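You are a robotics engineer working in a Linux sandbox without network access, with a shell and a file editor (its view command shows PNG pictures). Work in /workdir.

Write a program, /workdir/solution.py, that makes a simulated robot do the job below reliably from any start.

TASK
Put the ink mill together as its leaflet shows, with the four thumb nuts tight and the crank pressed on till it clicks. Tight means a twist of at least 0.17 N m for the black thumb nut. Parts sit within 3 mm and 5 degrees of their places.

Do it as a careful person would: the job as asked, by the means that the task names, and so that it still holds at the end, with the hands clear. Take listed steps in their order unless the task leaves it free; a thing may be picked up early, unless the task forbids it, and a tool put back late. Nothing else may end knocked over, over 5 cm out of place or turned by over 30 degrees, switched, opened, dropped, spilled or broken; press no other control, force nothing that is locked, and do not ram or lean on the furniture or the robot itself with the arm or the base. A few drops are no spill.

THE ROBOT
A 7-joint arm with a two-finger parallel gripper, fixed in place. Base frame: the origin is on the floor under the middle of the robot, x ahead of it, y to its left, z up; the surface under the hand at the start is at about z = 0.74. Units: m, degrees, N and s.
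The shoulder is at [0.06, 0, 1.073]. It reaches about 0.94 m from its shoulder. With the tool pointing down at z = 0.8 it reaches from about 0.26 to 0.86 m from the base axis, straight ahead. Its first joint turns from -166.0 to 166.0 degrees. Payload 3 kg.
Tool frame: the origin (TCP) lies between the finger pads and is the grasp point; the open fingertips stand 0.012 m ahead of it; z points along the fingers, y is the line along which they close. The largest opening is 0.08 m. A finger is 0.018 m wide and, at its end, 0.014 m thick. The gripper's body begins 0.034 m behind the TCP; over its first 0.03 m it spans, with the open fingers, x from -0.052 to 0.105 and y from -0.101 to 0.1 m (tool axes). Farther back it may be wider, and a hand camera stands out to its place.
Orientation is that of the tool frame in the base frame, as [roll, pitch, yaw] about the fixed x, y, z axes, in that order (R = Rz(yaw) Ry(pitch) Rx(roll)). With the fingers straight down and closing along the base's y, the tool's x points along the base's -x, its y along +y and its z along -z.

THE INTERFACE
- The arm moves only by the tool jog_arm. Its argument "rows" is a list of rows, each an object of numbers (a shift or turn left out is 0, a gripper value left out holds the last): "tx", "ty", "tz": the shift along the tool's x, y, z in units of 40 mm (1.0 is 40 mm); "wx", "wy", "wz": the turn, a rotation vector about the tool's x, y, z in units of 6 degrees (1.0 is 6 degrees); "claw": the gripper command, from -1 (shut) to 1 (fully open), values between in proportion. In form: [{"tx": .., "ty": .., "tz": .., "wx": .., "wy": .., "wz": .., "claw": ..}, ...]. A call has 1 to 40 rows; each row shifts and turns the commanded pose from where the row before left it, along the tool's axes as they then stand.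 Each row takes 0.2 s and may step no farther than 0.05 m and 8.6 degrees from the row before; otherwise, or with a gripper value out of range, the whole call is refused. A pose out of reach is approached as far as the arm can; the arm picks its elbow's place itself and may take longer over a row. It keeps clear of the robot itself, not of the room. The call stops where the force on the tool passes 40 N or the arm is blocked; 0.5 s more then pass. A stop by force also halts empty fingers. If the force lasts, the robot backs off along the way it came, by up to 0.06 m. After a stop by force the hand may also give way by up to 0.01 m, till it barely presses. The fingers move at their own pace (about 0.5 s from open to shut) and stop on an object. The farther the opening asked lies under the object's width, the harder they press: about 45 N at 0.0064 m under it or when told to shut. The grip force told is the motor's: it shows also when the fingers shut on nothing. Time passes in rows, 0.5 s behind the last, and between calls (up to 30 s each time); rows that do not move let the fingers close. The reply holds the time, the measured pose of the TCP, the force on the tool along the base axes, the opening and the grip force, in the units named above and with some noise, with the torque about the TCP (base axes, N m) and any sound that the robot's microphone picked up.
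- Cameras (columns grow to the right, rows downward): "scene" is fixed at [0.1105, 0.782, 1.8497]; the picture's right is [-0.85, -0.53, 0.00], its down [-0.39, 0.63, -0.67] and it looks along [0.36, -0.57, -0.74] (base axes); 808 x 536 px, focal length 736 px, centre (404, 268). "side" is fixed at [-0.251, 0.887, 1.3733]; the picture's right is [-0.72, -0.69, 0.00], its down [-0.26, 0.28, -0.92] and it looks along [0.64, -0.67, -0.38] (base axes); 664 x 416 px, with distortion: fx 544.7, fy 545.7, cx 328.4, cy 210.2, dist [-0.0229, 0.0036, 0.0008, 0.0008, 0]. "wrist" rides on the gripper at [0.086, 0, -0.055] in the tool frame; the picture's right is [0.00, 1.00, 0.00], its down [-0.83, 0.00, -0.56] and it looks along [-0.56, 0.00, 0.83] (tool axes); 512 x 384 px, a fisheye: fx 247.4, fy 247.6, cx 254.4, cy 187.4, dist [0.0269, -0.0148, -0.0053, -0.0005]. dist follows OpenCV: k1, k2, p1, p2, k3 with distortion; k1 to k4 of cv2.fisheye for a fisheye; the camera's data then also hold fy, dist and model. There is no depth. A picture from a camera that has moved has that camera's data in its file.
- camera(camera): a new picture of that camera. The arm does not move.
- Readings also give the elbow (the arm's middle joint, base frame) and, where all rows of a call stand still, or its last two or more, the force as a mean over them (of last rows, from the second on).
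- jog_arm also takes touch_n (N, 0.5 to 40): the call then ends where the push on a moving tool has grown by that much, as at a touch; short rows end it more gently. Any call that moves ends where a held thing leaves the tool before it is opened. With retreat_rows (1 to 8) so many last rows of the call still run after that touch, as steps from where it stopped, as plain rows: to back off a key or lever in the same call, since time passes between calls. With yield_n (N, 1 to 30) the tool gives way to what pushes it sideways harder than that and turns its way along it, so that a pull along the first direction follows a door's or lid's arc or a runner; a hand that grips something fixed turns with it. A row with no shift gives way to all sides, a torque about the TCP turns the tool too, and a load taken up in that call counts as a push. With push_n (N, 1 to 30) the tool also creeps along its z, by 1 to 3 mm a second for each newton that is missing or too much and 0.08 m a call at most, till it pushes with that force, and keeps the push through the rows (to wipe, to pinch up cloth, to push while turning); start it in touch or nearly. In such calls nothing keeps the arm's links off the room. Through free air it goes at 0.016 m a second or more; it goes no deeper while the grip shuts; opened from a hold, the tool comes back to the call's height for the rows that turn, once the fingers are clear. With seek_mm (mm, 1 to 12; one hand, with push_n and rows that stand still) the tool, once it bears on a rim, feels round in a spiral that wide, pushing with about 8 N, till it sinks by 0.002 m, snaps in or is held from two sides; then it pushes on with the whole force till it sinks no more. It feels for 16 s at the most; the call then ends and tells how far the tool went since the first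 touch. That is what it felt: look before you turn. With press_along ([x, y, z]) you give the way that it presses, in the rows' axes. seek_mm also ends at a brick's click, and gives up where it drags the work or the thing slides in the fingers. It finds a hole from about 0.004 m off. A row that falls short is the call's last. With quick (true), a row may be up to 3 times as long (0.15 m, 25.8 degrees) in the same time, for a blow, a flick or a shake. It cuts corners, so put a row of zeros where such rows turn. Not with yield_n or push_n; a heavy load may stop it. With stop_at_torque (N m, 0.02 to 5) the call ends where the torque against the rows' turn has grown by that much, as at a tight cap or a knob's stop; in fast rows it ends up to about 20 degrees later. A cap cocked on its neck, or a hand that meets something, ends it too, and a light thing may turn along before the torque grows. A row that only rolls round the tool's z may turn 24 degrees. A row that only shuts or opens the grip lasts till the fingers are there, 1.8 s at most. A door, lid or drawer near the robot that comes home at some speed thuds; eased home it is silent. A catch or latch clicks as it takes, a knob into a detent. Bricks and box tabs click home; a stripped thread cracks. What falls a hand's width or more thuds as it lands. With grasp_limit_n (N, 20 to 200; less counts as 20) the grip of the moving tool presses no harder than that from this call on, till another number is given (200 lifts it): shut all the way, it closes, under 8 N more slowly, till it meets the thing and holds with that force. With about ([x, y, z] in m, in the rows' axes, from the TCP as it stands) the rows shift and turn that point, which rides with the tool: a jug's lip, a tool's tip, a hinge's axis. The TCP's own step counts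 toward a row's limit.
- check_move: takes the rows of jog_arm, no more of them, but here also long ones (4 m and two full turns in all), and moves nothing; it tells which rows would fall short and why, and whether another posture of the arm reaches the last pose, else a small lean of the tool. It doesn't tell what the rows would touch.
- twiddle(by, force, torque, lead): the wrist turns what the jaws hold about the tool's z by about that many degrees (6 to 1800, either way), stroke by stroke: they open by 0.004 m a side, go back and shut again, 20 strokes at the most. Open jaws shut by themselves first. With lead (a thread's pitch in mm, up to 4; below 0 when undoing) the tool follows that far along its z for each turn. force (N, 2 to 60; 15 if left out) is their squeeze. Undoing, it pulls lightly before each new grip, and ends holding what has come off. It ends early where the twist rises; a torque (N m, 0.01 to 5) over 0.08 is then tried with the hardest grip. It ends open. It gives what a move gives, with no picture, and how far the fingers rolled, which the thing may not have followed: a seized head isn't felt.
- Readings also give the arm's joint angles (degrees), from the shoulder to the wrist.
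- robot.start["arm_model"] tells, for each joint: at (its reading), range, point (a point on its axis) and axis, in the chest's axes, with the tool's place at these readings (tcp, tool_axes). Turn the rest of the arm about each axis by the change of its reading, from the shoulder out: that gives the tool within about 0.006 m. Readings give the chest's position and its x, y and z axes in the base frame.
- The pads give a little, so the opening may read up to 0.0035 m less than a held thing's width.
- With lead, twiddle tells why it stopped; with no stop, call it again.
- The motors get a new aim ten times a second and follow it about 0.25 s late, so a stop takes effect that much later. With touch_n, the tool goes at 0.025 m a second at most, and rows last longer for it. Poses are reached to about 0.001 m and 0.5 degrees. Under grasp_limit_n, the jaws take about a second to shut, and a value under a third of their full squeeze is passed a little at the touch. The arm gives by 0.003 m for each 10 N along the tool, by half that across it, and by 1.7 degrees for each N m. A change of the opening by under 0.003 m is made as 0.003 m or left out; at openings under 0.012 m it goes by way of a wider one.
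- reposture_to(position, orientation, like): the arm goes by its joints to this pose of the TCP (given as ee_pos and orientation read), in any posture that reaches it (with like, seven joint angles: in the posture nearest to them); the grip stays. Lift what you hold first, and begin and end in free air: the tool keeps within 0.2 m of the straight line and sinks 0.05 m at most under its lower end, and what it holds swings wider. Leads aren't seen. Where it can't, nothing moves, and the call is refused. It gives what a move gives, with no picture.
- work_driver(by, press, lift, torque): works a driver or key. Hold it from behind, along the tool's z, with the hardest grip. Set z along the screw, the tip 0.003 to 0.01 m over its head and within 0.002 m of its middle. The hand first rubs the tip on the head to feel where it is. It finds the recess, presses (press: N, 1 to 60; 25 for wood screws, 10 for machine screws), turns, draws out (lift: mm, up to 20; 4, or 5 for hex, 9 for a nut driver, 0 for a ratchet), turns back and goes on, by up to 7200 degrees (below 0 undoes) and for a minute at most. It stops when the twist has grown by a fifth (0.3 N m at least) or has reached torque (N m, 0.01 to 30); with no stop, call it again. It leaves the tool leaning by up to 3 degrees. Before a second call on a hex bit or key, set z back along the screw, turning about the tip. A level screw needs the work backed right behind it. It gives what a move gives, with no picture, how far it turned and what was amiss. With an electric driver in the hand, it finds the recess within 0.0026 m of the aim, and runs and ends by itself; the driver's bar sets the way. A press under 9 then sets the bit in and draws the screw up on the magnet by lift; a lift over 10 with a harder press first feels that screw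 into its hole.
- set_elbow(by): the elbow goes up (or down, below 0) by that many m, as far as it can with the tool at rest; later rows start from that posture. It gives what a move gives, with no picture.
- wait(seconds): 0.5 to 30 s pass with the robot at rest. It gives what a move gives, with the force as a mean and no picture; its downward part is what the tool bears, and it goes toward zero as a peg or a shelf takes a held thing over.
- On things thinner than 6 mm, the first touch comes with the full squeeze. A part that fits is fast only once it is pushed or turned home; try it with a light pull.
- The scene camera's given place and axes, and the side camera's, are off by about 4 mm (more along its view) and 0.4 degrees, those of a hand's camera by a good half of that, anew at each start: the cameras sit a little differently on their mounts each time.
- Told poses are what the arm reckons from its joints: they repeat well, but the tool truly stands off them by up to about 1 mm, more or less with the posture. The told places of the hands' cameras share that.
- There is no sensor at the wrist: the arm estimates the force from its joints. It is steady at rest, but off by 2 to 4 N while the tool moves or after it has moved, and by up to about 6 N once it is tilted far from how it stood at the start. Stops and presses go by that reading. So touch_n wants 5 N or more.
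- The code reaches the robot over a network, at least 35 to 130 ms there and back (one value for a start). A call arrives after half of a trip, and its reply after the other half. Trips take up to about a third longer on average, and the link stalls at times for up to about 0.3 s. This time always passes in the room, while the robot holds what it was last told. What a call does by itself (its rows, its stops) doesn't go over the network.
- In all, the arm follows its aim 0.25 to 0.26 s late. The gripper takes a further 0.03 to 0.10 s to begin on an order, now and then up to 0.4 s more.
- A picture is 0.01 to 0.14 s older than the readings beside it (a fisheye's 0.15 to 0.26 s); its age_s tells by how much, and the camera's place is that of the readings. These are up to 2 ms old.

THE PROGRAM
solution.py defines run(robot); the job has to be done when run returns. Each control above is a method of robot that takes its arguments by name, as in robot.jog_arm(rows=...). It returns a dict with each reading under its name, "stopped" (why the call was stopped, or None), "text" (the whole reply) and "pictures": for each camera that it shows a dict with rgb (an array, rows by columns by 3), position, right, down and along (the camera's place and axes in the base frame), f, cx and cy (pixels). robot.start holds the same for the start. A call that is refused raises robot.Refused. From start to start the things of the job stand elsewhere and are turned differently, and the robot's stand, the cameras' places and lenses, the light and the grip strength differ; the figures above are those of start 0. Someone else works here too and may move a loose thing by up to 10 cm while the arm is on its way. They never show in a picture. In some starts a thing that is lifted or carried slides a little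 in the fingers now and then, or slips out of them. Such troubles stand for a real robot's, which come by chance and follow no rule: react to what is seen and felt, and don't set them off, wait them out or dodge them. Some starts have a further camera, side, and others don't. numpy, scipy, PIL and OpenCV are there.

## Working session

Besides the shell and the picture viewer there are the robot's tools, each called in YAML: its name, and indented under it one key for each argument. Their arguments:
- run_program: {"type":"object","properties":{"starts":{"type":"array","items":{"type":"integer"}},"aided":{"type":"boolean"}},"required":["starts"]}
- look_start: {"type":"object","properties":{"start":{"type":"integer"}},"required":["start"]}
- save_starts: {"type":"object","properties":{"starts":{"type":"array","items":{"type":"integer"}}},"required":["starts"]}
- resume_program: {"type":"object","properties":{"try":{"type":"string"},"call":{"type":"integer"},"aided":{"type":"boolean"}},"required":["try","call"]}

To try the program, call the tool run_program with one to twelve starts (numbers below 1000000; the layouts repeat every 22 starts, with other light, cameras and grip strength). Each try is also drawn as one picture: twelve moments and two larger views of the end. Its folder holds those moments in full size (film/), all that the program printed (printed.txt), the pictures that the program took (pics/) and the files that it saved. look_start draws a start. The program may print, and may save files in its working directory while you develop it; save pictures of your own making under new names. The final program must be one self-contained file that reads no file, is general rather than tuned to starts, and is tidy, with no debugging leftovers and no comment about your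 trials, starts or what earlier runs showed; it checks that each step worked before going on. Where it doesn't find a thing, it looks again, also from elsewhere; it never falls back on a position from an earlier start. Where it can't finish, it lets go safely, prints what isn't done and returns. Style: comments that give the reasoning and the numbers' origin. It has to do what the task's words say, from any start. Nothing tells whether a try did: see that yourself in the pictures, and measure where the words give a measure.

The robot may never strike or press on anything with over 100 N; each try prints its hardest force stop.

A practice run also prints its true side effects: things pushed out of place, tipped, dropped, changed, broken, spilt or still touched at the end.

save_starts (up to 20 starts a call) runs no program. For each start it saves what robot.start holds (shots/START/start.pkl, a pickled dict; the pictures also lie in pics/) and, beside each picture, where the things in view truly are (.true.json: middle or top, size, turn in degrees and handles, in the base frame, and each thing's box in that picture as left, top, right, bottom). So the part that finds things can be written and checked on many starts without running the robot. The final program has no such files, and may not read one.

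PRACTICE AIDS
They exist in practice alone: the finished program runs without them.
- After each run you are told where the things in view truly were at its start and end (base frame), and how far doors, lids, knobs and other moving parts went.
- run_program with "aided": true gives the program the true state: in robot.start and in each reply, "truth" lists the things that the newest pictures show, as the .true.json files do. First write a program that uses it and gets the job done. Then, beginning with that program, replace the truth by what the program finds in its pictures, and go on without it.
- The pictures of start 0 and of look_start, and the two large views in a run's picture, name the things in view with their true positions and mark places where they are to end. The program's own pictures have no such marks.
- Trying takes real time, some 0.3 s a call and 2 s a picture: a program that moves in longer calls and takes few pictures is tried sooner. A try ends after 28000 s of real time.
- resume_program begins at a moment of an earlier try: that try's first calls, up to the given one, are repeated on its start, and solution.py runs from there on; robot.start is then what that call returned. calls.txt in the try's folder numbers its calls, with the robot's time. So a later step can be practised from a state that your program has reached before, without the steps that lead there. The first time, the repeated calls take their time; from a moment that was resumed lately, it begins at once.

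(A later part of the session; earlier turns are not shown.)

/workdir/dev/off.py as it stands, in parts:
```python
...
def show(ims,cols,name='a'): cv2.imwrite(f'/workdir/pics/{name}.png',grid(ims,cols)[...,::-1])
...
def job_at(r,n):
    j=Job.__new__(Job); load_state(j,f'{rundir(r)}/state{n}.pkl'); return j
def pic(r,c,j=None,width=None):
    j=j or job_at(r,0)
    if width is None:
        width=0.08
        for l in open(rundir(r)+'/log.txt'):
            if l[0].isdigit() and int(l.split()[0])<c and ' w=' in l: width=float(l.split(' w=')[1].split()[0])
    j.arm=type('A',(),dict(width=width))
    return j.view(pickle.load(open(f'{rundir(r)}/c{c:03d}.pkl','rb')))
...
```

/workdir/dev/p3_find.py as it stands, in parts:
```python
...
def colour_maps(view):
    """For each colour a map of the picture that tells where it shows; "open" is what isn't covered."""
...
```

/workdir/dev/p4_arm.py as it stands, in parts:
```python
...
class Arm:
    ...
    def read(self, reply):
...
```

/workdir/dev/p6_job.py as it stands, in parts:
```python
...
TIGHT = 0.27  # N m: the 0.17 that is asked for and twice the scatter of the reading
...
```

```bash
cd /workdir/dev; cat p3_find.py
```

```text
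# ---------------------------------------------------------------- finding things

TABLE_Z = 0.74  # told by the task
SHOULDER = np.array([0.06, 0.0, 1.073])

# Hue (degrees), saturation and brightness of each colour, as ranges, after the
# picture has been divided by the colour of the table around it.
COLOURS = {
    "green": ((100, 180), (0.16, 1), (0, 9)),
    "blue": ((205, 240), (0.22, 1), (0.2, 9)),
    "brass": ((31, 62), (0.25, 1), (0.2, 9)),
    "brown": ((10, 32), (0.25, 0.78), (0.15, 1.0)),
    "copper": ((10, 36), (0.48, 1), (0.3, 9)),
    "red": ((-15, 12), (0.35, 1), (0.2, 9)),
    "black": ((-60, 300), (0, 0.25), (0, 0.63)),
    "sheen": ((-60, 300), (0, 0.25), (0, 0.88)),  # black that faces up
    "white": ((-60, 300), (0, 0.18), (1.16, 9)),
    "shiny": ((-60, 300), (0, 0.18), (1.12, 9)),  # steel that faces up
    "steel": ((-60, 300), (0, 0.2), (0, 9)),
    "dull": ((-60, 300), (0, 0.2), (0, 1.3)),
    "table": ((-60, 300), (0, 0.12), (0.62, 1.2)),
}


def tints(view):
    """Red and blue against green (logarithms) at every fourth pixel, and where these may be the table's."""
    grid, small = view.grid(4), view.smooth[::4, ::4] + 1
    plain = view.inside(grid) & (small.min(2) > 0.55 * small.max(2)) & (small.max(2) > 30)
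    near = plain & (np.linalg.norm(view.on_level(grid, TABLE_Z)[..., :2] - (0.45, 0), axis=-1) < 0.5)
    return np.log(small[..., ::2] / small[..., 1:2]), plain, near if near.sum() > 500 else plain


def table_tint(view):
    """In a wide view the table has the commonest plain colour: climbs to the peak of the tints."""
    tint, _, near = tints(view)
    peak = np.median(tint[near], axis=0)
    for width in (0.1, 0.06, 0.04):
        weights = np.exp(-0.5 * np.sum((tint[near] - peak) ** 2, axis=1) / width ** 2)
        peak = np.average(tint[near], axis=0, weights=weights + 1e-9)
    return peak


def colour_maps(view):
    """For each colour a map of the picture that tells where it shows; "open" is what isn't covered."""
    if not hasattr(view, "maps"):
        peak = table_tint(view) if view.tint is None else view.tint
        tint, plain, near = tints(view)
        grey = np.exp(-0.5 * np.sum((tint - peak) ** 2, axis=2) / 0.04 ** 2) * plain
        grid, green = view.grid(4), view.smooth[::4, ::4, 1] + 1
        light = np.full_like(green, np.median(green[grey * near >= 0.5 * np.max(grey * near)]))
        for width, blur in ((0.35, 16), (0.15, 7)):  # follow the shadows, pass over the things
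            w = (grey * np.exp(-0.5 * (np.log(green / light) / width) ** 2)).astype(np.float32)
            light = ((cv2.GaussianBlur(w * green, (0, 0), blur) + 0.01 * light)
                     / (cv2.GaussianBlur(w, (0, 0), blur) + 0.01))
        table = cv2.resize(light, tuple(view.size))[..., None] * np.exp([peak[0], 0, peak[1]])
        hsv = cv2.cvtColor(((view.smooth + 1) / table).astype(np.float32), cv2.COLOR_RGB2HSV)
        hsv[..., 0] = (hsv[..., 0] + 60) % 360 - 60
        view.hsv = hsv  #DEV
        seen = view.inside(view.grid())
        view.maps = {name: (cv2.inRange(hsv, *np.array(box, float).T) > 0) & seen
                     for name, box in COLOURS.items()}
        behind = covered(view, view.eye + view.rays(grid).reshape(-1, 3), view.cover, MM)
        view.maps["open"] = seen & (cv2.resize(np.float32(behind).reshape(grid.shape[:2]),
                                               tuple(view.size)) == 0)
    return view.maps


def edge_maps(view):
    """For each of eight directions, how steep an edge runs across it near each pixel, 0 to 1."""
    if not hasattr(view, "slopes"):
        gx, gy = (cv2.Sobel(view.smooth, -1, *d, scale=0.125) for d in ((1, 0), (0, 1)))
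        view.slopes = []
        for a in np.arange(8) * np.pi / 8:
            along, over = (np.sqrt(((gx * c + gy * s) ** 2).sum(2))
                           for c, s in ((np.cos(a), np.sin(a)), (-np.sin(a), np.cos(a))))
            slope = np.maximum(over - along, 0).astype(np.float32)
            view.slopes.append(cv2.blur(cv2.dilate(slope / (slope + 8), np.ones((3, 3))), (3, 3)))
        view.slopes = np.array(view.slopes)
    return view.slopes


def shows(view, colour, pixels):
    """Whether these pixels have that colour."""
    u, v = np.clip(np.rint(pixels).astype(int), 0, view.size - 1).T
    return colour_maps(view)[colour][v, u]


def blobs(view, colour, cover):
    """Patches of a colour: the area (m^2), points on the table behind it, whether it is cut short.

    The patches are taken a second time without their thin parts, which may
    join a thing to a shadow or to its neighbour.
    """
    maps, found = colour_maps(view), []
    v, u = np.nonzero(maps[colour] & maps["open"])
    floor = view.on_level(np.c_[u, v], TABLE_Z)
    keep = np.flatnonzero((np.linalg.norm(floor[:, :2] - SHOULDER[:2], axis=1) < 1.05)  # in reach
                          & (unit(floor - view.eye)[:, 2] < -0.55))  # not seen at too flat an angle
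    keep = keep[~covered(view, floor[keep], cover, 2 * MM)]
    v, u, floor = v[keep], u[keep], floor[keep]
    area = (np.linalg.norm(floor - view.eye, axis=1) / view.focal[0]) ** 2
    mask = np.zeros(view.rgb.shape[:2], np.uint8)
    mask[v, u] = 1
    border = cv2.dilate(np.uint8(~maps["open"] | (maps[colour] & (mask == 0))),
                        np.ones((5, 5), np.uint8))[v, u] > 0
    for thin in (3, 11):
        disc = cv2.getStructuringElement(cv2.MORPH_ELLIPSE, (thin, thin))
        core = cv2.dilate(cv2.morphologyEx(mask, cv2.MORPH_OPEN, disc), np.ones((3, 3), np.uint8))
        label = cv2.connectedComponents(core)[1][v, u]
        for k in np.flatnonzero(np.bincount(label, minlength=1) > 15):
            size, blob = area[label == k].sum(), floor[label == k]
            if k and not any(np.linalg.norm(blob.mean(0) - b.mean(0)) < 0.004 for _, b, _ in found):
                found.append((size, blob[::len(blob) // 120 + 1],
                              thin > 3 or border[label == k].any()))
    return found


class Kind:
    """One kind of part: its shape, the colours that give it away and the ways it can lie.

    `rests` are turns of the shape, the usual ones first, and `usual` is their
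    number; `period` is the turn about the vertical that leaves it looking the
    same. A hold is a place for the TCP, the line of closing and the width there.
    """

    def __init__(self, name, shape, seeds, period, rests=(pose(),), usual=1, holds=(), grain=2.0):
        self.name, self.shape, self.period, self.usual = name, shape, period, usual
        self.holds = [(np.array(at) * MM, axis, width * MM) for at, axis, width in holds]
        self.skin, self.normals, self.colours = shape.skin(grain * MM)
        self.seeds = {c: (self.skin[self.colours == c].mean(0),  # its middle, its mean outline
                          np.sum(self.colours == c) * (grain * MM) ** 2 / 4) for c in seeds}
        self.middle, self.radius = shape.middle, shape.radius
        self.centre = self.skin.mean(0)  # near enough its centre of mass
        self.rests = [shift(z=R[2, 3] - apply(pose(R=R[:3, :3]), shape.corners)[:, 2].min())
                      @ pose(R=R[:3, :3]) for R in rests]
        painted = np.flatnonzero(self.colours != None)  # noqa: E711
        self.painted = painted[::len(painted) // 500 + 1]
        self.core = (self.skin - 1.5 * MM * self.normals)[self.painted]
        self.points = np.r_[shape.skin(4 * MM)[0], shape.corners]  # what the hand may not touch

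    def on_table(self, T):
        """The pose moved up or down till the part touches the table."""
        return raised(T, TABLE_Z - apply(T, self.shape.corners)[:, 2].min())

    def tilt(self, T):
        """By how many degrees the part lies off its usual rests."""
        return min(angle(T[2, :3], rest[2, :3]) for rest in self.rests[:self.usual])

    def rests_about(self, T, axis):
        """The turns about a level axis after which the part lies still on the table.

        These are the lows of its centre of mass. With each comes how far it
        could be tipped either way and still fall back. All are in degrees.
        """
        angles = np.arange(-180, 180)
        arms = (self.shape.corners - self.centre) @ T[:3, :3].T
        height = -(np.outer(np.cos(np.radians(angles)), arms[:, 2])
                   + np.outer(np.sin(np.radians(angles)), arms @ cross(EZ, axis))).min(1)
        rising = np.roll(height, -1) > height
        highs = angles[np.roll(rising, 1) & ~rising]
        return [(low, ((low - highs) % 360).min(), ((highs - low) % 360).min())
                for low in angles[rising & ~np.roll(rising, 1)]]

    def likeness(self, view, T, cover=None):
        """The share of the part's visible skin that has the right colour.

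        With `cover` given, also tells what share of the skin is in sight at all.
        """
        eye, pick = apply(inv(T), view.eye), self.painted
        facing = np.sum(unit(eye - self.skin[pick]) * self.normals[pick], axis=1)
        pick, facing = pick[facing > 0.2], facing[facing > 0.2]
        if cover is not None:
            own = self.shape.hides(self.skin[pick], eye)
            pick, facing = pick[~own], facing[~own]
        world = apply(T, self.skin[pick])
        pixels = view.project(world)
        weight = facing * view.inside(pixels) * (
            shows(view, "open", pixels) if cover is None
            else ~covered(view, world, [*cover, *view.cover]))
        right, colours = np.zeros(len(pick)), self.colours[pick]
        up = self.normals[pick] @ T[2, :3] > 0.75  # the light comes from above
        colours[((colours == "shiny") | (colours == "white")) & ~up] = "steel"
        colours[(colours == "black") & up] = "sheen"
        for colour in set(colours):
            right[colours == colour] = shows(view, colour, pixels[colours == colour])
        share = weight @ right / max(weight.sum(), 1e-9)
        return share if cover is None else (share, weight.sum() / max(facing.sum(), 1e-9))


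# A find's mark is a product of three shares (see `examine`): over SURE each is
# about 0.8 or more; under LIKELY, 0.7 each, it is taken for a brush or a shadow.
SURE, LIKELY = 0.55, 0.33

# How far a thing may be from where it is expected: along x, y, z (m) and about them (rad).
ON_TABLE = (0.02, 0.02, 1e-6, 1e-6, 1e-6, 0.5)
PROPPED = (0.01, 0.01, 0.01, 0.2, 0.2, 0.3)  # it has fallen against another thing
NARROW, WIDE = (5, 3, 2), (14, 8, 4, 2, 2)  # how many pixels away edges are sought, round by round


def fit(shape, views, T, spread=ON_TABLE, reaches=NARROW, cover=(), axes=None):
    """Moves a shape till its edges meet those in the views.

    `spread` tells how far it may well lie from T, along and about `axes`: by
    default the base's axes, through the shape's middle. Gives the pose and
    the share of its edges that were seen.
    """
    if axes is None:
        axes = pose(apply(T, shape.corners.mean(0)))
    rest, x = inv(axes) @ T, np.zeros(6)
    for reach in reaches:
        edges = [Edges(v, shape, axes @ motion(x) @ rest, reach, [*cover, *v.cover]) for v in views]

        def misses(y):
            return np.concatenate([e.misses(axes @ motion(y) @ rest) for e in edges])

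        x = solve(misses, np.concatenate([e.weight for e in edges]), x, spread, 0.45 * reach)
    T = axes @ motion(x) @ rest
    return T, np.average([e.support(T) for e in edges], weights=[len(e.points) + 1e-9 for e in edges])


def guesses(kind, view, blob, colour, rest):
    """Poses of a part, resting that way, that would explain a blob; the best first."""
    anchor = apply(rest, kind.seeds[colour][0])
    middle = blob.mean(0) + anchor[2] / (view.eye[2] - TABLE_Z) * (view.eye - blob.mean(0))

    def posed(x):
        return (shift(*middle[:2], TABLE_Z) @ turn(EZ, x[2])
                @ shift(x[0] - anchor[0], x[1] - anchor[1]) @ rest)

    @functools.lru_cache(maxsize=None)
    def outline(yaw):
        eye = apply(inv(posed((0, 0, yaw))), view.eye)
        points, tangents = (a[::len(a) // 150 + 1] for a in kind.shape.outline(eye))
        return np.array([points, points + MM * tangents])

    def merit(x):
        T = posed(x)
        at, beyond = view.project(apply(T, outline(round(x[2], -1))))
        way = np.rint(np.arctan2(*(beyond - at).T[::-1]) * 8 / np.pi).astype(int) % 8
        u, v = np.clip(np.rint(at).astype(int), 0, view.size - 1).T
        return (edge_maps(view)[way, v, u].mean() * kind.likeness(view, T)
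                * covered(view, blob, [(kind.shape, T)], 1.5 * MM).mean())

    step = min(15, np.degrees(0.008 / kind.radius))
    period = kind.period if rest is kind.rests[0] else 360
    yaws = np.linspace(0, period, max(1, int(period / step)), endpoint=False)
    merits = np.array([merit((0, 0, a)) for a in yaws])
    peaks = np.flatnonzero((merits >= np.roll(merits, 1)) & (merits >= np.roll(merits, -1))
                           & (merits > max(0.05, 0.7 * merits.max())))
    found = []
    for k in sorted(peaks, key=lambda k: -merits[k])[:3]:
        x, best = np.array([0, 0, yaws[k]]), merits[k]
        for size in (6, 2):
            for move in np.diag([size * MM, size * MM, step * size / 12 * (period > 0)]):
                for sign in SIDES:
                    while move.any() and (better := merit(x + sign * move)) > best + 1e-3:
                        x, best = x + sign * move, better
        found.append((best, posed(x)))
    return [T for best, T in sorted(found, key=lambda f: -f[0]) if best > 0.1]


def on_bare_table(kind, view, T, cover):
    """The share of a narrow band round the part that shows the table."""
    eye, own = apply(inv(T), view.eye), kind.skin[::len(kind.skin) // 150 + 1]
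    u, v = across(kind.middle - eye)
    band = np.concatenate([own + 6 * MM * way for way in (u, v, -u, -v)])
    band = apply(T, band[~kind.shape.hides(eye + 2 * (band - eye), eye, 2 * MM)])
    pixels = view.project(band)
    pixels = pixels[view.inside(pixels)]
    pixels = pixels[~covered(view, view.on_level(pixels, TABLE_Z), [*cover, *view.cover], 2 * MM)]
    return (np.sum(shows(view, "dull", pixels)) + 1) / (len(pixels) + 1)


def overlap(kind, T, shape, place, share=0.05):
    """Whether a part at T would lie inside another thing."""
    T = inv(place) @ T
    return (np.linalg.norm(apply(T, kind.middle) - shape.middle) < kind.radius + shape.radius
            and np.mean(shape.depth(apply(T, kind.core)) > 0) > share)


def examine(kind, views, T, cover, reaches=NARROW, spread=ON_TABLE):
    """Fits a part that lies on the table to the views that show it best.

    Gives its pose and a mark from 0 to 1: the share of its edges that are
    seen, times the share of its skin that has the right colour, times the
    share of bare table round it.
    """
    middle = apply(T, kind.middle)
    near = [v for v in views if v.inside(v.project(middle), 8)]
    near = sorted(near, key=lambda v: np.linalg.norm(v.eye - middle) / v.focal[0])[:4]
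    sight = [kind.likeness(v, T, cover)[1] / np.linalg.norm(v.eye - middle) for v in near]
    best = [near[k] for k in np.argsort(sight)[::-1][:2] if sight[k] > 0.65 * max(sight) > 0]
    if not best:
        return T, 0.0
    T, support = fit(kind.shape, best, T, spread, reaches, cover)
    if any(overlap(kind, T, shape, place) for shape, place in cover):
        return T, 0.0
    shares, seen = np.array([kind.likeness(v, T, cover) for v in best]).T
    shares *= [min(1, 1.25 * on_bare_table(kind, v, T, cover)) for v in best]
    return T, support * np.average(shares, weights=seen + 1e-9) * min(1, 1.7 * seen.max())


def examine_fallen(kind, views, T, cover, reaches=NARROW):
    """As `examine`, for a part that may also lean on something. That has to fit clearly better."""
    flat, mark = examine(kind, views, T, cover, reaches)
    if mark < 0.7:
        propped, other = examine(kind, views, flat, cover, WIDE, PROPPED)
        low = apply(propped, kind.shape.corners)[:, 2].min() - TABLE_Z
        if -0.003 < low < 0.025 and 0.8 * other > mark:
            return propped, 0.8 * other
    return flat, mark


def detect(kinds, views, cover, fallen=False):
    """Parts of these kinds in the views, outside `cover`: (mark, kind, pose), the best first.

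    Parts that have `fallen` may lie any way up.
    """
    patches = []
    for colour in {c for kind in kinds for c in kind.seeds}:
        for view in views:
            for area, blob, cut in blobs(view, colour, cover):
                pixel = np.linalg.norm(blob.mean(0) - view.eye) / view.focal[0]
                patches.append(((cut, pixel), view, colour, area, blob))
    found = []
    for _, view, colour, area, blob in sorted(patches, key=lambda p: p[0]):
        sure = [(kind.shape, T) for mark, kind, T in found if mark > SURE]
        if covered(view, blob, sure, 3 * MM).mean() > 0.85:
            continue
        for kind in kinds:
            if colour in kind.seeds and 0.2 < area / kind.seeds[colour][1] < 2.5:
                for rest in kind.rests[:None if fallen else kind.usual]:
                    for T in guesses(kind, view, blob, colour, rest):
                        others = [other for other in sure if not overlap(kind, T, *other)]
                        T, mark = (examine_fallen if fallen else examine)(
                            kind, views, T, [*cover, *others])
                        found.append((mark, kind, T))
    kept = []
    for mark, kind, T in sorted(found, key=lambda f: -f[0]):
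        if mark > 0.6 * LIKELY and not any(overlap(kind, T, k.shape, place) for _, k, place in kept):
            kept.append((mark, kind, T))
    return kept


def identify(kind, views, T, cover):
    """Makes sure from close views how a part lies near T: as thought, end for end, or another way up."""
    middle = apply(T, kind.middle)
    found = [examine_fallen(kind, views, about(middle, turn(EZ, a)) @ T, cover, WIDE) for a in (0, 180)]
    found += [(other, mark) for mark, _, other in detect([kind], views, cover, fallen=True)
              if np.linalg.norm(apply(other, kind.middle) - middle) < kind.radius + 0.01]
    note("identify", [(f[1], kind.tilt(f[0])) for f in found])  #DEV
    return max(found, key=lambda f: f[1])


def calibrate(pictures, frame, covers):
    """The hand camera's true seat and the frame's pose, from pictures round the frame."""
    spread = [3 * MM] * 3 + [0.007] * 3 + [0.02, 0.02, 0.3 * MM, 1e-3, 1e-3, 0.1]
    x, views = np.zeros(12), [View(p) for p in pictures]
    for reach in (16, 10, 6, 4, 3, 2, 2):
        for v in views:
            v.T = v.told @ motion(x[:6])
        edges = [Edges(v, FRAME.shape, frame @ motion(x[6:]), reach, c) for v, c in zip(views, covers)]

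        def misses(y):
            return np.concatenate([e.misses(frame @ motion(y[6:]), e.view.told @ motion(y[:6]))
                                   for e in edges])

        x = solve(misses, np.concatenate([e.weight for e in edges]), x, spread, 0.45 * reach)
    frame = frame @ motion(x[6:])
    return motion(x[:6]), frame, np.mean([e.support(frame) for e in edges])


def find_leaflet(view, frame):
    """The leaflet stands by the frame and faces the robot; its rim is brighter than all round it."""
    rim, way = LEAFLET.shape.points[::4], LEAFLET.shape.tangents[::4]
    inward = 0.012 * unit(np.cross(way, np.cross(rim.mean(0) - rim, way)))
    light = np.log(cv2.GaussianBlur(view.smooth.mean(2), (0, 0), 1.5) + 5)
    places = np.mgrid[-0.4:0.41:0.02, -0.4:0.41:0.02, 0:1].reshape(3, -1).T + frame[:3, 3]
    found = []
    for yaw in heading(frame[:3, 3] - SHOULDER) + np.arange(-60, 61, 5):
        a, b = (view.project(apply(turn(EZ, yaw), rim + k * inward) + places[:, None]) for k in SIDES)
        step = np.tanh(5 * (view.sample(b, light) - view.sample(a, light)))
        merit = np.mean(step * view.inside(a) * view.inside(b), axis=1)
        found.append((merit.max(), pose(places[merit.argmax()]) @ turn(EZ, yaw)))
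    merit, T = max(found, key=lambda f: f[0])
    return fit(LEAFLET.shape, [view], T, reaches=(8, 5, 3, 2))[0] if merit > 0.45 else None


def round_holds(z, width):
    return [((0, 0, z), turn(EZ, a)[:3, 0], width) for a in range(0, 180, 30)]


ON_SIDE, ON_END, UPSIDE_DOWN = turn(EX, 90), turn(EY, 90), turn(EX, 180)
ON_RACK, ON_ARM = shift(z=5.3 * MM), shift(z=-2.4 * MM)  # the crank lies on its arm, not its hub
LEAFLET = Kind("leaflet", leaflet_shape(), [], 360, grain=10)
FRAME = Kind("frame", frame_shape(), ["green"], 360, grain=4)

# The heights of the holds keep the fingertips (12 mm beyond the TCP) above
# what lies round the part in the mill: ribs, collars, the cap bars. The later
# holds are for parts that are hemmed in or have fallen over.
DISH = Kind("dish", dish_shape(), ["blue"], 180, (pose(), UPSIDE_DOWN), holds=[
    ((0, 0, 20.5), EX, 54), *[((0, k * 38.7, 18), EY, 2.5) for k in SIDES],
    *[((k * 25.7, 0, 18), EX, 2.5) for k in SIDES], ((0, 0, 4), EX, 53)])
BLOCK = Kind("bearing block", block_shape(), ["brass"], 180, (pose(), ON_SIDE, ON_END, UPSIDE_DOWN),
             holds=[((0, 0, 15), EY, 14.8), ((0, 0, 14), EX, 25.8)], grain=1.5)
ROLLER = Kind("white roller", roller_shape(False), ["white"], 360, (ON_RACK, pose()),
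              holds=[((0, 4, 4), EX, 36.4), ((0, 0, 21.5), EY, 55)])
DRIVE = Kind("drive roller", roller_shape(True), ["brown"], 360, (ON_RACK, pose()),
             holds=[((0, 0, 21.5), EY, 55), ((0, 4, 4), EX, 36.4)])
BAR = Kind("cap bar", bar_shape(), ["shiny"], 180, (pose(), ON_SIDE), holds=[
    ((0, 0, 15.5), EY, 14), *[((k * 42, 0, 14), EY, 14) for k in SIDES],
    *[((0, 0, z), EX, 41.6) for z in (25.5, 21)], ((0, 0, 6), EZ, 12)])
NUT = Kind("thumb nut", nut_shape(), ["black"], 0, (pose(), UPSIDE_DOWN, ON_SIDE, turn(EX, 46.5)),
           holds=round_holds(14.5, 23.4))
HOPPER = Kind("hopper", hopper_shape(), ["copper"], 180, (pose(), turn(EY, 68), UPSIDE_DOWN),
              holds=round_holds(33, 42) + [((0, k * 45, 12), EX, 26) for k in SIDES])
GUARD = Kind("guard", guard_shape(), ["red"], 360, (pose(), ON_SIDE, inv(ON_SIDE)), grain=3, holds=[
    ((0, 0, 75), EY, 15.8), *[((k * 62, 0, 70), EY, 15.8) for k in SIDES],
    *[((k * 66.2, 0, z), EX, 13.4) for k in SIDES for z in (10, 50)]])
CRANK = Kind("crank", crank_shape(), ["brown"], 360,
             (ON_ARM @ ON_END, ON_ARM @ inv(ON_END), inv(ON_SIDE)), usual=2, holds=[
                 ((0, -17, 0), EZ, 17.8), ((0, -19.5, 0), EZ, 17.8), ((0, -25, -39.6), EZ, 14.5),
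                 ((0, -3, -24), EY, 5.5), ((0, -14, 0), EX, 17.8)])
WANTED = {DISH: 1, BLOCK: 6, ROLLER: 2, DRIVE: 1, BAR: 2, NUT: 4, HOPPER: 1, GUARD: 1, CRANK: 1}
```

```bash
cd /workdir/dev; cat > t.py <<'E'
import glob,re
for d in sorted(glob.glob('/workdir/runs/015*')):
    n=0; o=''
    for l in open(d+'/log.txt'):
        if '====' in l: n=int(l.split()[3])
        if 12<=n<=15:
            if l.startswith('# felt'): o+='\n  felt '+l.split()[2]+' '+l[l.rindex('['):].strip(); k=0
            if l.startswith('# sought'): o+=' sought '+l[9:].strip()
            if l.startswith('# stroke'):
                k+=1
                if k==1: o+=' first '+l.split()[4]
            if l.startswith('# tight'): o+=' TIGHT %.0f'%float(l.split()[2])
            if l.startswith('# MISS'): o+=l.strip()
    print(d[-7:],o)
E
python t.py
```

```text
start23 
  felt 7.59 [-0.2 1.5 1.1] sought 7.49 [0.9 -0.4 -7.5 | 0.0 -0.6 0.0] [0.2 2 0.7] first 102 TIGHT 2180
  felt 7.48 [1.1 2.3 0.9] sought 7.28 [0.9 -0.5 -7.3 | -0.2 -0.8 -0.7] [0.9 2.2 1.3] first 91.4 TIGHT 2170
  felt 6.77 [-1.2 1 0.9] sought 6.57 [0.1 0.2 -6.6 | 0.2 0.3 0.6] [-2.6 2.2 2.8] first 99.4 TIGHT 2180
  felt 10.4 [-1.3 0.2 1.1] sought 7.35 [2.6 0.5 -7.4 | 0.3 0.1 0.1] [0.9 2.2 -0.5] first 91.3 TIGHT 2170
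start24 
  felt 6.64 [-0.5 0.5 1] sought 6.34 [1.1 0.5 -6.3 | 0.1 -0.1 -0.0] [-0.2 -0.1 1] first 87.6 TIGHT 2480
  felt 6.54 [-0.2 1.2 1] sought 6.54 [0.8 -0.1 -6.5 | -0.1 -0.3 -0.1] [0.2 1.5 1.4] first 78.7 TIGHT 2180
  felt 5.96 [0 1.2 1.7] sought 5.86 [0.3 -0.1 -5.9 | -0.1 -0.6 -0.6] [-0.1 1.1 1.6] first 44.4 TIGHT 2250
  felt 10.7 [-1.2 -0.6 0.4] sought 7.55 [1.8 0.6 -7.6 | 0.3 0.0 0.2] [-0.5 -0.5 0.6] first 75.9 TIGHT 2180
start25 
  felt 7.43 [-0.6 1.4 2] sought 7.33 [0.6 -0.1 -7.3 | 0.3 -0.6 -1.0] [0.2 1 2.4] first 113 TIGHT 2190
  felt 10.2 [-0.2 0.8 1.4] sought 7.36 [2.2 0.2 -7.3 | -0.0 -0.3 -0.0] [0.3 -0.1 1.7] first 100 TIGHT 2180
  felt 10.4 [-0.7 0.3 1.3] sought 7.33 [2.4 0.3 -7.3 | -0.2 -0.4 -0.2] [1.7 0.2 0.7] first 108
start26 
  felt 9.03 [-0.2 0.1 0.6] sought 6.73 [0.0 -0.2 -6.7 | 0.1 -0.2 0.1] [0.7 -0.3 2.1] first 112 TIGHT 2190
  felt 7.05 [-1.3 -0.3 1.2] sought 6.85 [0.7 0.0 -6.9 | 0.1 0.0 0.4] [0 -0.3 1] first 99.4 TIGHT 2250
  felt 6.59 [0.9 -0.2 0.8] sought 6.49 [0.3 -0.7 -6.5 | 0.1 0.1 -0.5] [-0.1 -0.3 0.5] first 109 TIGHT 2160
  felt 7.36 [0.4 0.7 0] sought 7.26 [0.1 -0.9 -7.3 | 0.1 -0.3 -0.2] [0.3 0.9 -0.6] first 103 TIGHT 2180
start27 
  felt 7.28 [-0.1 0.4 0.5] sought 7.18 [0.6 -0.4 -7.2 | -0.0 -0.3 1.6] [0 1 0.2] first 106 TIGHT 2180
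  felt 7.07 [-1.4 1.6 0.7] sought 6.97 [0.8 -0.1 -7.0 | 0.0 -0.1 -0.1] [-1.8 1.4 0.9] first 95.7 TIGHT 2170
  felt 9.4 [-0.2 -0.5 0] sought 6.3 [0.9 -0.1 -6.3 | 0.1 -0.3 0.3] [-0.4 0.2 2.8] first 104 TIGHT 2180
  felt 10.4 [-1 -0.2 2.3] sought 7.47 [2.3 -0.2 -7.5 | 0.5 -0.4 0.8] [0.5 0.1 0] first 96.3 TIGHT 2170
start28 
  felt 7.26 [-2.3 -0.7 1] sought 7.26 [1.5 -0.2 -7.3 | 0.3 0.4 -0.4] [-1.6 -0.7 0.6] first 108 TIGHT 2180
  felt 7 [-1.5 -0.5 2.2] sought 6.9 [0.6 -0.1 -6.9 | -0.0 0.2 1.4] [-2.2 -0.9 2.7] first 93.7 TIGHT 2170
  felt 6.68 [-0.8 -0.4 1.2] sought 6.38 [0.7 -0.4 -6.4 | 0.0 0.1 1.5] [-10.6 1.8 10.2] first 103 TIGHT 2180
start29 
  felt 6.99 [0.7 1.3 -0.1] sought 6.79 [0.5 -1.0 -6.8 | -0.3 0.3 -2.2] [-7.2 8 7.8] first 113# MISS it fell off its stud
  felt 7.07 [-0.1 -0.7 0.3] sought 6.67 [1.0 0.1 -6.7 | 0.1 -0.2 -0.8] [0.7 -0.2 0.4] first 112 TIGHT 2190
  felt 7.58 [0 0 0.8] sought 7.58 [-0.1 -0.4 -7.6 | 0.0 -0.2 -0.9] [2.9 1.6 -1.1] first 100 TIGHT 2180
  felt 7.2 [0.6 -0.5 -0.2] sought 7.1 [0.2 -0.1 -7.1 | 0.7 0.1 0.2] [-1.6 0.3 -0.1] first 107 TIGHT 2190
  felt 8.07 [0.4 0.4 -4.9] sought 8.07 [0.6 0.1 -8.1 | -0.2 -0.5 -0.4] [0.2 0.7 -0.9] first 41.1 TIGHT 2200
start30 
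  felt 7.12 [0 -0.5 0.1] sought 6.82 [0.9 -0.8 -6.8 | -0.3 -0.3 -0.9] [0 -0.8 -0.5] first 117 TIGHT 2190
  felt 7.13 [0.4 -0.5 -0.1] sought 6.83 [0.5 -0.4 -6.8 | 0.3 0.3 1.6] [-15.1 5.3 10.4] first 103 TIGHT 2490
  felt 6.64 [1.6 0.1 -4.6] sought 6.54 [0.7 -0.3 -6.5 | 0.2 -0.8 -0.1] [2.7 -1.3 -1.4] first 112
start32 # MISS it slipped out of the fingers
  felt 10.5 [-0.8 -0.9 1.4] sought 7.07 [1.6 0.8 -7.1 | 0.1 -0.6 -0.0] [1.3 0.9 0.8] first 88.5 TIGHT 2230
  felt 6.72 [0.4 0 -0.4] sought 6.62 [0.6 -0.0 -6.6 | -0.0 -0.6 0.5] [-0.1 0.4 -0.2] first 80.1 TIGHT 2190
  felt 10 [0.3 -0.4 0.5] sought 6.5 [0.8 0.2 -6.5 | -0.4 -1.0 -0.1] [1.3 2.5 1.6] first 88.2 TIGHT 2170
  felt 6.88 [-0.5 -0.9 0.2] sought 6.78 [0.8 -0.1 -6.8 | -0.1 -0.7 -0.1] [1.1 -0.1 0.1] first 78.4 TIGHT 2180
start33 
start34 
  felt 7.34 [-1.6 1.6 -0.6] sought 7.34 [1.2 -0.7 -7.3 | 0.1 -0.1 -0.4] [-1.8 1.3 0.5] first 87.5 TIGHT 2170
  felt 7 [-0.9 0.8 0.9] sought 6.8 [0.6 -0.0 -6.8 | 0.1 -0.4 0.9] [-1.5 0.5 1.3] first 77.6 TIGHT 2390
  felt 9.68 [-1.8 1.8 0.1] sought 6.58 [1.7 -0.8 -6.6 | -0.0 -0.4 -0.0] [-2.1 0.6 0.5] first 68.5 TIGHT 2190
  felt 9.86 [-0.5 0.1 0.2] sought 7.86 [-0.1 -0.2 -7.9 | -0.6 -0.6 -0.2] [-1.1 2 -0.4] first 76.3 TIGHT 2410
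start36 
  felt 6.82 [0.1 -3.9 -5.1] sought 6.92 [1.1 -0.0 -6.9 | 0.2 -1.5 -0.1] [1.1 -1.1 -0.7] first 96.7 TIGHT 2180
  felt 8.91 [1.4 -0.4 -0.3] sought 6.71 [0.7 -0.0 -6.7 | 0.0 -0.1 0.1] [1.5 0 1] first 87.6 TIGHT 2170
  felt 9.59 [0.3 2 -0.7] sought 6.79 [0.8 -0.1 -6.8 | 0.3 -0.8 0.1] [0.3 0.9 -2] first 96
```

```bash
cd /workdir/dev; sed -n '/^class Shape/,$p' p1_geom.py; cat off.py
```

```text
class Shape:
    """A rigid thing: convex solids, and the edges by which a camera knows it.

    It is built from measures in mm and kept in m.
    """

    def __init__(self, spacing=1.5, colour=None):
        self.spacing, self.colour = spacing * MM, colour
        self.solids, self.colours, self.rods, self._edges = [], [], [], []

    def hull(self, corners):
        corners = np.array(corners, float) * MM
        planes = ConvexHull(corners).equations
        planes = planes[np.sort(np.unique(planes.round(7), axis=0, return_index=True)[1])]
        self.solids.append((corners, planes))
        self.colours.append(self.colour)

    def line(self, a, b, crease=False):
        a, b = np.array(a, float) * MM, np.array(b, float) * MM
        n = max(1, int(np.linalg.norm(b - a) / self.spacing + 0.3))
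        points = a + np.outer((np.arange(n) + 0.5) / n, b - a)
        self._edges.append((points, np.tile(unit(b - a), (n, 1)), np.full(n, crease)))

    def arc(self, centre, u, v, radius, start=0, end=360):
        n = max(2, int(np.radians(end - start) * radius * MM / min(self.spacing, MM) + 0.3))
        a = np.radians(start + (end - start) * (np.arange(n) + 0.5) / n)[:, None]
        points = (np.array(centre) + radius * (np.cos(a) * u + np.sin(a) * v)) * MM
        self._edges.append((points, np.cos(a) * v - np.sin(a) * u, np.zeros(n, bool)))

    def box(self, x, y, z, edges=True):
        corners = np.array(list(itertools.product(x, y, z)), float)
        self.hull(corners)
        for i, j in itertools.combinations(range(8), 2):
            if edges and i ^ j in (1, 2, 4):
                self.line(corners[i], corners[j], crease=True)

    def rod(self, a, b, ra, rb=None, rims=(0, 1)):
        a, b, rb = np.array(a, float), np.array(b, float), ra if rb is None else rb
        u, v = across(b - a)
        ring = np.array([np.cos(t) * u + np.sin(t) * v for t in np.arange(16) * np.pi / 8])
        self.hull(np.r_[a + ra * ring, b + rb * ring])
        self.rods.append((a * MM, b * MM, ra * MM, rb * MM))
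        for k in rims:
            self.arc((a, b)[k], u, v, (ra, rb)[k])

    def done(self):
        """Finishes the shape. Seams between flush boxes are no edges and are dropped."""
        self.corners = np.concatenate([c for c, _ in self.solids])
        self.centres = np.array([c.mean(0) for c, _ in self.solids])
        self.radii = np.array([np.linalg.norm(c - c.mean(0), axis=1).max() for c, _ in self.solids])
        self.middle = (self.corners.min(0) + self.corners.max(0)) / 2
        self.radius = np.linalg.norm(self.corners - self.middle, axis=1).max()
        if self._edges:
            points, tangents, crease = (np.concatenate(a) for a in zip(*self._edges))
            u, v = np.roll(tangents, 1, axis=1), np.roll(tangents, 2, axis=1)
            filled = sum(self.depth(points + 0.2 * MM * (i * u + j * v)) > 0
                         for i in (-1, 1) for j in (-1, 1))
            keep = ~crease | (filled % 2 == 1)
            self.points, self.tangents = points[keep], tangents[keep]
        return self

    def skin(self, spacing):
        """Points spread over the surface, their outward normals and their colours."""
        rng = np.random.default_rng(0)
        found = []
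        for (corners, _), colour in zip(self.solids, self.colours):
            hull = ConvexHull(corners)
            faces = corners[hull.simplices]
            area = np.linalg.norm(np.cross(*(faces[:, 1:] - faces[:, :1]).swapaxes(0, 1)), axis=1)
            n = int(area.sum() / 2 / spacing ** 2) + 1
            pick = np.searchsorted(np.cumsum(area), (np.arange(n) + 0.5) / n * area.sum())
            points = np.einsum("ni,nij->nj", rng.dirichlet(np.ones(3), n), faces[pick])
            found.append((points, hull.equations[pick, :3], np.full(n, colour, object)))
        points, normals, colours = (np.concatenate(a) for a in zip(*found))
        outer = self.depth(points + 0.3 * MM * normals) < 0
        return points[outer], normals[outer], colours[outer]

    def depth(self, points):
        """How deep points lie inside; below zero, how far outside at least."""
        return np.max([-(p[:, :3] @ points.T + p[:, 3:]).max(0) for _, p in self.solids], axis=0)

    def hides(self, points, eye, grow=-0.12 * MM):
        """Which points the shape, grown by a margin, hides from the eye."""
        hidden = np.zeros(len(points), bool)
        rays, to = points - eye, self.centres - eye
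        ahead = np.maximum(unit(rays) @ to.T, 0)
        near = (to * to).sum(1) - ahead ** 2 < (self.radii + 2 * abs(grow)) ** 2
        for k in np.flatnonzero(near.any(0)):
            some, planes = np.flatnonzero(near[:, k]), self.solids[k][1]
            rate = planes[:, :3] @ rays[some].T + 1e-15
            t = (grow - planes[:, :3] @ eye - planes[:, 3])[:, None] / rate
            enter, leave = np.where(rate < 0, t, 0).max(0), np.where(rate < 0, 1, t).min(0)
            hidden[some] |= np.maximum(enter, 0) < np.minimum(leave, 1)
        return hidden

    def outline(self, eye):
        """Points and tangents of all edges, with the flanks of the rods as the eye sees them."""
        points, tangents = [self.points], [self.tangents]
        for a, b, ra, rb in self.rods:
            length, axis = np.linalg.norm(b - a), unit(b - a)
            along = (eye - a) @ axis
            away = eye - a - along * axis
            cos = np.clip((ra + (rb - ra) * along / length) / np.linalg.norm(away), -1, 1)
            n = max(1, int(length / self.spacing + 0.3))
            for side in (-1, 1):
                out = cos * unit(away) + side * np.sqrt(1 - cos ** 2) * cross(axis, unit(away))
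                first, last = a + ra * out, b + rb * out
                points.append(first + np.outer((np.arange(n) + 0.5) / n, last - first))
                tangents.append(np.tile(unit(last - first), (n, 1)))
        return np.concatenate(points), np.concatenate(tangents)


# ---------------------------------------------------------------- pictures

class View:
    """A picture with its camera.

    `mount` corrects the camera's told place; `tint` is its colour cast, if that is known.
    """

    def __init__(self, picture, mount=np.eye(4), tint=None):
        self.rgb, self.tint = np.ascontiguousarray(picture["rgb"]), tint
        axes = np.array([picture["right"], picture["down"], picture["along"]], float).T
        self.told = pose(picture["position"], Rotation.from_matrix(axes).as_matrix())
        self.T = self.told @ mount
        self.focal = np.array([picture["f"], picture.get("fy", picture["f"])])
        self.centre = np.array([picture["cx"], picture["cy"]])
        self.fisheye = picture.get("model") == "fisheye"
        self.dist = np.array(picture.get("dist", np.zeros(5)), float)
        self.size = np.array(self.rgb.shape[1::-1])
        self.cover = []  # posed shapes that stand in this view's way
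        self.smooth = cv2.GaussianBlur(self.rgb.astype(np.float32), (0, 0), 0.6)

    @property
    def eye(self):
        return self.T[:3, 3]

    def grid(self, step=1):
        return np.mgrid[0:self.size[0]:step, 0:self.size[1]:step].T

    def _stretch(self, t):
        k = self.dist
        return 1 + t ** 2 * (k[0] + t ** 2 * (k[1] + t ** 2 * (k[2] + t ** 2 * k[3])))

    def pixels(self, q):
        """Pixels of points that are given in the camera's axes."""
        if self.fisheye:
            r = np.maximum(np.hypot(q[..., 0], q[..., 1]), 1e-12)
            t = np.minimum(np.arctan2(r, q[..., 2]), 1.4)
            xy = q[..., :2] * (t * self._stretch(t) / r)[..., None]
        else:
            xy = q[..., :2] / np.maximum(q[..., 2:], 1e-6)
            r2 = np.minimum(np.sum(xy ** 2, axis=-1, keepdims=True), 2)
            xy = xy * (1 + r2 * (self.dist[0] + r2 * self.dist[1]))
        return xy * self.focal + self.centre

    def project(self, points):
        return self.pixels(apply(inv(self.T), points))

    def rays(self, pixels):
        xy = (np.asarray(pixels, float) - self.centre) / self.focal
        bent = np.maximum(np.linalg.norm(xy, axis=-1, keepdims=True), 1e-9)
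        t = bent
        for _ in range(8):
            t = bent / (self._stretch(t) if self.fisheye
                        else 1 + t ** 2 * (self.dist[0] + t ** 2 * self.dist[1]))
        t = t if self.fisheye else np.arctan(t)
        return np.concatenate([xy / bent * np.sin(t), np.cos(t)], axis=-1) @ self.T[:3, :3].T

    def on_level(self, pixels, z):
        rays = self.rays(pixels)
        return self.eye + rays * (z - self.eye[2]) / np.minimum(rays[..., 2:], -1e-3)

    def inside(self, pixels, margin=3):
        ok = np.all((pixels > margin) & (pixels < self.size - 1 - margin), axis=-1)
        if self.fisheye:  # its picture fades to black outside a circle
            ok &= np.linalg.norm(pixels - self.centre, axis=-1) < 1.03 * self.focal[0] - margin
        return ok

    def sample(self, pixels, image=None):
        """Colours (or another image's values) between the pixels."""
        image = self.smooth if image is None else image
        flat = np.asarray(pixels, np.float32).reshape(-1, 2)
        padded = np.zeros((len(flat) // 1024 + 1, 1024, 2), np.float32)
        padded.reshape(-1, 2)[:len(flat)] = flat
        out = cv2.remap(image, padded, None, cv2.INTER_CUBIC, borderMode=cv2.BORDER_REPLICATE)
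        return out.reshape((-1,) + image.shape[2:])[:len(flat)].reshape(
            np.shape(pixels)[:-1] + image.shape[2:])


def covered(view, points, cover, grow=0.0):
    """Which points lie behind one of the posed shapes in `cover`."""
    hidden = np.zeros(len(points), bool)
    if cover and len(points):
        to = np.array([apply(T, shape.middle) for shape, T in cover]) - view.eye
        off = (to * to).sum(1) - np.maximum(unit(points - view.eye) @ to.T, 0).max(0) ** 2
        for (shape, T), miss in zip(cover, off):
            if miss < (shape.radius + 2 * abs(grow)) ** 2:
                back = inv(T)
                hidden |= shape.hides(apply(back, points), apply(back, view.eye), grow)
    return hidden


class Edges:
    """The visible edges of a posed shape, matched to the edges in a picture.

    Each edge point looks along its normal for a steep change of colour, up to
    `reach` pixels away. With a long reach the points first agree on one shift
    of the whole outline, so that each doesn't run to an edge of its own.
    """

    def __init__(self, view, shape, T, reach, cover=()):
        eye = apply(inv(T), view.eye)
        points, tangents = shape.outline(eye)
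        world = apply(T, points)
        at = view.project(world)
        keep = np.flatnonzero(view.inside(at, 4))
        keep = keep[~shape.hides(points[keep], eye)]
        keep = keep[~covered(view, world[keep], cover, 0.7 * MM)]
        way = view.project(apply(T, points[keep] + 1e-4 * tangents[keep])) - at[keep]
        self.view, self.index, self.points = view, keep, points[keep]
        at, along = at[keep], unit(way)
        self.normals = along[:, ::-1] * [1, -1]

        steps = np.arange(-reach - 1, reach + 1.01, 0.5)
        line = at[:, None] + steps[:, None] * self.normals[:, None]
        profile = np.mean([view.sample(line + s * along[:, None]) for s in (-1.5, 0, 1.5)], axis=0)
        slope = np.linalg.norm(profile[:, 2:] - profile[:, :-2], axis=2)
        steps = steps[2:-2]
        left, mid, right = slope[:, :-2], slope[:, 1:-1], slope[:, 2:]
        expected, width = np.zeros((len(at), 1)), 0.6 * reach
        if reach > 4 and len(at):
            shifts = np.mgrid[-reach:reach + 1, -reach:reach + 1].reshape(2, -1)
            shifts = shifts[:, np.hypot(*shifts) <= reach]
            some = slice(None, None, len(at) // 400 + 1)
            votes = cv2.GaussianBlur(mid[some] / (mid[some] + 20), (7, 1), 0.15 * reach)
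            column = np.rint(2 * (self.normals[some] @ shifts + reach - 0.5)).astype(int)
            votes = np.take_along_axis(votes, column.clip(0, len(steps) - 1), axis=1).sum(0)
            agreed = shifts[:, np.argmax(votes * (1 - 0.08 * (np.hypot(*shifts) / reach) ** 2))]
            expected, width = (self.normals @ agreed)[:, None], 0.35 * reach
        merit = np.where((mid > left) & (mid >= right), np.sqrt(mid), 0)
        merit = merit * np.exp(-0.5 * ((steps - expected) / width) ** 2)
        best = (np.arange(len(at)), merit.argmax(1))
        bend = np.minimum(left[best] - 2 * mid[best] + right[best], -1e-6)
        self.offset = steps[best[1]] + np.clip(0.25 * (left[best] - right[best]) / bend, -0.3, 0.3)
        self.found = at + self.offset[:, None] * self.normals
        self.strength = np.where(merit[best] > 0, mid[best], 0)

        # Grain gives slopes of about 4. An edge seen end-on tells little, and
        # two edges that lie nearer together than the blur pull at each other.
        self.weight = self.strength ** 2 / (self.strength ** 2 + 8.0 ** 2)
        scale = 1e-4 * view.focal[0] / np.linalg.norm(world[keep] - view.eye, axis=1)
        self.share = np.minimum(np.linalg.norm(way, axis=1) / scale, 1)
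        if len(at):
            i, j = cKDTree(at).query_pairs(4.0, output_type="ndarray").T
            apart = np.abs(np.sum((at[i] - at[j]) * self.normals[i], axis=1))
            crowded = (apart > 0.6) & (apart < 3) & (np.abs(np.sum(along[i] * along[j], 1)) > 0.8)
            self.share[np.unique(np.r_[i[crowded], j[crowded]])] *= 0.15
        self.weight *= self.share

    def misses(self, T, camera=None, points=None):
        """Pixels by which the edges of the shape at T miss those found."""
        camera = self.view.T if camera is None else camera
        at = self.view.pixels(apply(inv(camera) @ T, self.points if points is None else points))
        return np.sum((at - self.found) * self.normals, axis=1)

    def support(self, T):
        """The share of the edges that the picture bears out."""
        hit = (np.abs(self.misses(T)) < 1.0) & (self.strength > 6)
        return np.sum(self.share * hit) / max(np.sum(self.share), 1e-9)


def solve(misses, weight, x, spread, scale, rounds=4):
    """Robust least squares. `spread` is how far each unknown is expected from zero.

    Neighbouring edge points share their errors, so each counts as good to one pixel only.
    """
    x, spread = np.array(x, float), np.asarray(spread, float)
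    r = misses(x)
    J = np.array([(misses(x + 1e-6 * e) - r) / 1e-6 for e in np.eye(len(x))]).T
    for _ in range(rounds):
        w = weight / (1 + (r / scale) ** 2) ** 2
        step = -np.linalg.solve(J.T @ (w[:, None] * J) + np.diag(spread ** -2),
                                J.T @ (w * r) + x / spread ** 2)
        x, r = x + step, r + J @ step
    return x
import json,pickle,time,sys,glob,os
exec(''.join(open(f'/workdir/dev/{f}').read() for f in ('p1_geom.py','p2_shapes.py','p3_find.py','p4_arm.py','p5_plan.py','p6_job.py','x_dev.py')))
def note(*a): print('#',*map(_fmt,a))
def sketch(*a): pass
def grid(ims,cols):
    ims=list(ims)
    while len(ims)%cols: ims.append(np.zeros_like(ims[0]))
    return np.vstack([np.hstack(ims[i:i+cols]) for i in range(0,len(ims),cols)])
def show(ims,cols,name='a'): cv2.imwrite(f'/workdir/pics/{name}.png',grid(ims,cols)[...,::-1])
def rundir(r): return glob.glob(f'/workdir/runs/{r}*')[0]
def job_at(r,n):
    j=Job.__new__(Job); load_state(j,f'{rundir(r)}/state{n}.pkl'); return j
def pic(r,c,j=None,width=None):
    j=j or job_at(r,0)
    if width is None:
        width=0.08
        for l in open(rundir(r)+'/log.txt'):
            if l[0].isdigit() and int(l.split()[0])<c and ' w=' in l: width=float(l.split(' w=')[1].split()[0])
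    j.arm=type('A',(),dict(width=width))
    return j.view(pickle.load(open(f'{rundir(r)}/c{c:03d}.pkl','rb')))
def ortho(v,T,hx,hy,s=0.2,gain=1.8,tick=10):
    """plane z=0 of T; picture right=+x, up=+y; mm"""
    g=np.mgrid[-hx:hx:s,hy:-hy:-s].T; P=apply(T,np.dstack([g,0*g[...,0]])*MM)
    im=np.clip(v.sample(v.project(P),v.rgb.astype(np.float32))*gain,0,255).astype(np.uint8).copy()
    for i in range(-int(hx/tick),int(hx/tick)+1):
        u=int(round((hx+i*tick)/s)); cv2.putText(im,str(i*tick),(u-8,10),0,0.33,(255,255,0),1)
        for j in range(-int(hy/tick),int(hy/tick)+1):
            w=int(round((hy-j*tick)/s)); cv2.circle(im,(u,w),1,(255,0,255) if i and j else (255,255,0),-1)
            if i==0: cv2.putText(im,str(j*tick),(0,w+3),0,0.33,(255,255,0),1)
    return im
def close(v,at,half,n=450,gain=1.5,items=(),cover=()):
    c=v.project(np.array(at)); r=half*v.focal[0]/np.linalg.norm(at-v.eye); k=n/2/r
    M=np.array([[k,0,n/2-k*c[0]],[0,k,n/2-k*c[1]]]); im=np.clip(cv2.warpAffine(v.rgb,M,(n,n),flags=cv2.INTER_CUBIC)*float(gain),0,255).astype(np.uint8)
    for sh,T in items:
        e=Edges(v,sh,T,2,[*v.cover,*cover])
        if not len(e.points): continue
        for p,m,s in zip(v.project(apply(T,e.points))*k+M[:,2],e.misses(T),e.strength):
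            cv2.circle(im,(int(p[0]*16),int(p[1]*16)),10,(0,255,255) if abs(m)<1 and s>6 else (255,0,0),-1,cv2.LINE_AA,4)
    return im
KN=dict(dish=DISH,block=BLOCK,white=ROLLER,grey=DRIVE,bar=BAR,nut=NUT,hopper=HOPPER,guard=GUARD)
def truth(i):
    seen={}
    for c in ['scene','wrist','side']:
        for t in json.load(open(f'/workdir/shots/{i}/pics/000_{c}.true.json'))['things']: seen[tuple(t['centre'])]=t
    out=[]
    for t in seen.values():
        k=t['name'].split()[-1]; x,y,z=t['centre']; a=t['yaw']
        if k=='roller':
            k=t['name'].split()[0]
            if k=='white': T=shift(x,y,.7637)@turn(EZ,a+180)@shift(0,-0.0065,0)
            else: T=shift(x,y,.7637)@turn(EZ,a)@shift(0,0.001,0)
        else: T=shift(x,y,.74)@turn(EZ,a+90)
        out.append((KN[k],T))
    return out
fmt=_fmt
```

```bash
cd /workdir/dev; cat > t.py <<'E'
exec(open('off.py').read())
ims=[]
for r,c in [('015_start33',22),('015_start33',27),('015_start33',42),('015_start33',44),('015_start33',46),('015_start33',62),('015_start33',64),('015_start33',76)]:
    j=job_at(r,0); v=pic(r,c,j)
    m=colour_maps(v)['blue']&colour_maps(v)['open']; n,l,st,ce=cv2.connectedComponentsWithStats(np.uint8(m)); k=1+st[1:,4].argmax(); x,y=map(int,ce[k])
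    h=100 if st[k,2]>120 else 70
    ims.append(np.clip(cv2.resize(cv2.getRectSubPix(v.rgb,(2*h,2*h),(x,y)),(480,480),interpolation=cv2.INTER_CUBIC)*1.8,0,255).astype(np.uint8))
show(ims,4)
E
python t.py; for d in ../runs/015_start*; do grep -E -m12 'close look dish|in hand|seated|step 1 ' $d/log.txt | sed '/step 1 /,$d' | awk '{printf "%s %s | ", $2, ($2=="close"? $5 : ($2=="in"? $5 : $3))}'; echo; done
```

```text
close 0.929 | in 0.726 | in 0.681 | seated 0.803 | 
close 0.738 | in 0.531 | in 0.646 | seated 0.776 | 
close 0.863 | in 0.783 | in 0.662 | seated 0.905 | 
close 0.707 | in 0.659 | in 0.769 | in 0.701 | seated 0.883 | 
close 0.783 | in 0.632 | in 0.85 | seated 0.844 | 
close 0.812 | in 0.71 | in 0.7 | seated 0.941 | 
close 0.867 | in 0.77 | in 0.654 | seated 0.906 | 
close 0.777 | in 0.568 | in 0.772 | seated 0.918 | 
close 0.706 | in 0.876 | in 0.847 | seated 0.852 | 
close 0.848 | in 0.528 | in 0.713 | in 0.338 | in 0.358 | in 0.0688 | close 0.772 | in 0.908 | in 0.878 | close 0.486 | close 0.504 | in 0.524 | 
close 0.81 | in 0.706 | in 0.823 | close 0.853 | close 0.755 | in 0.635 | in 0.771 | seated 0.948 | 
close 0.691 | in 0.663 | in 0.659 | seated 0.913 | 
```

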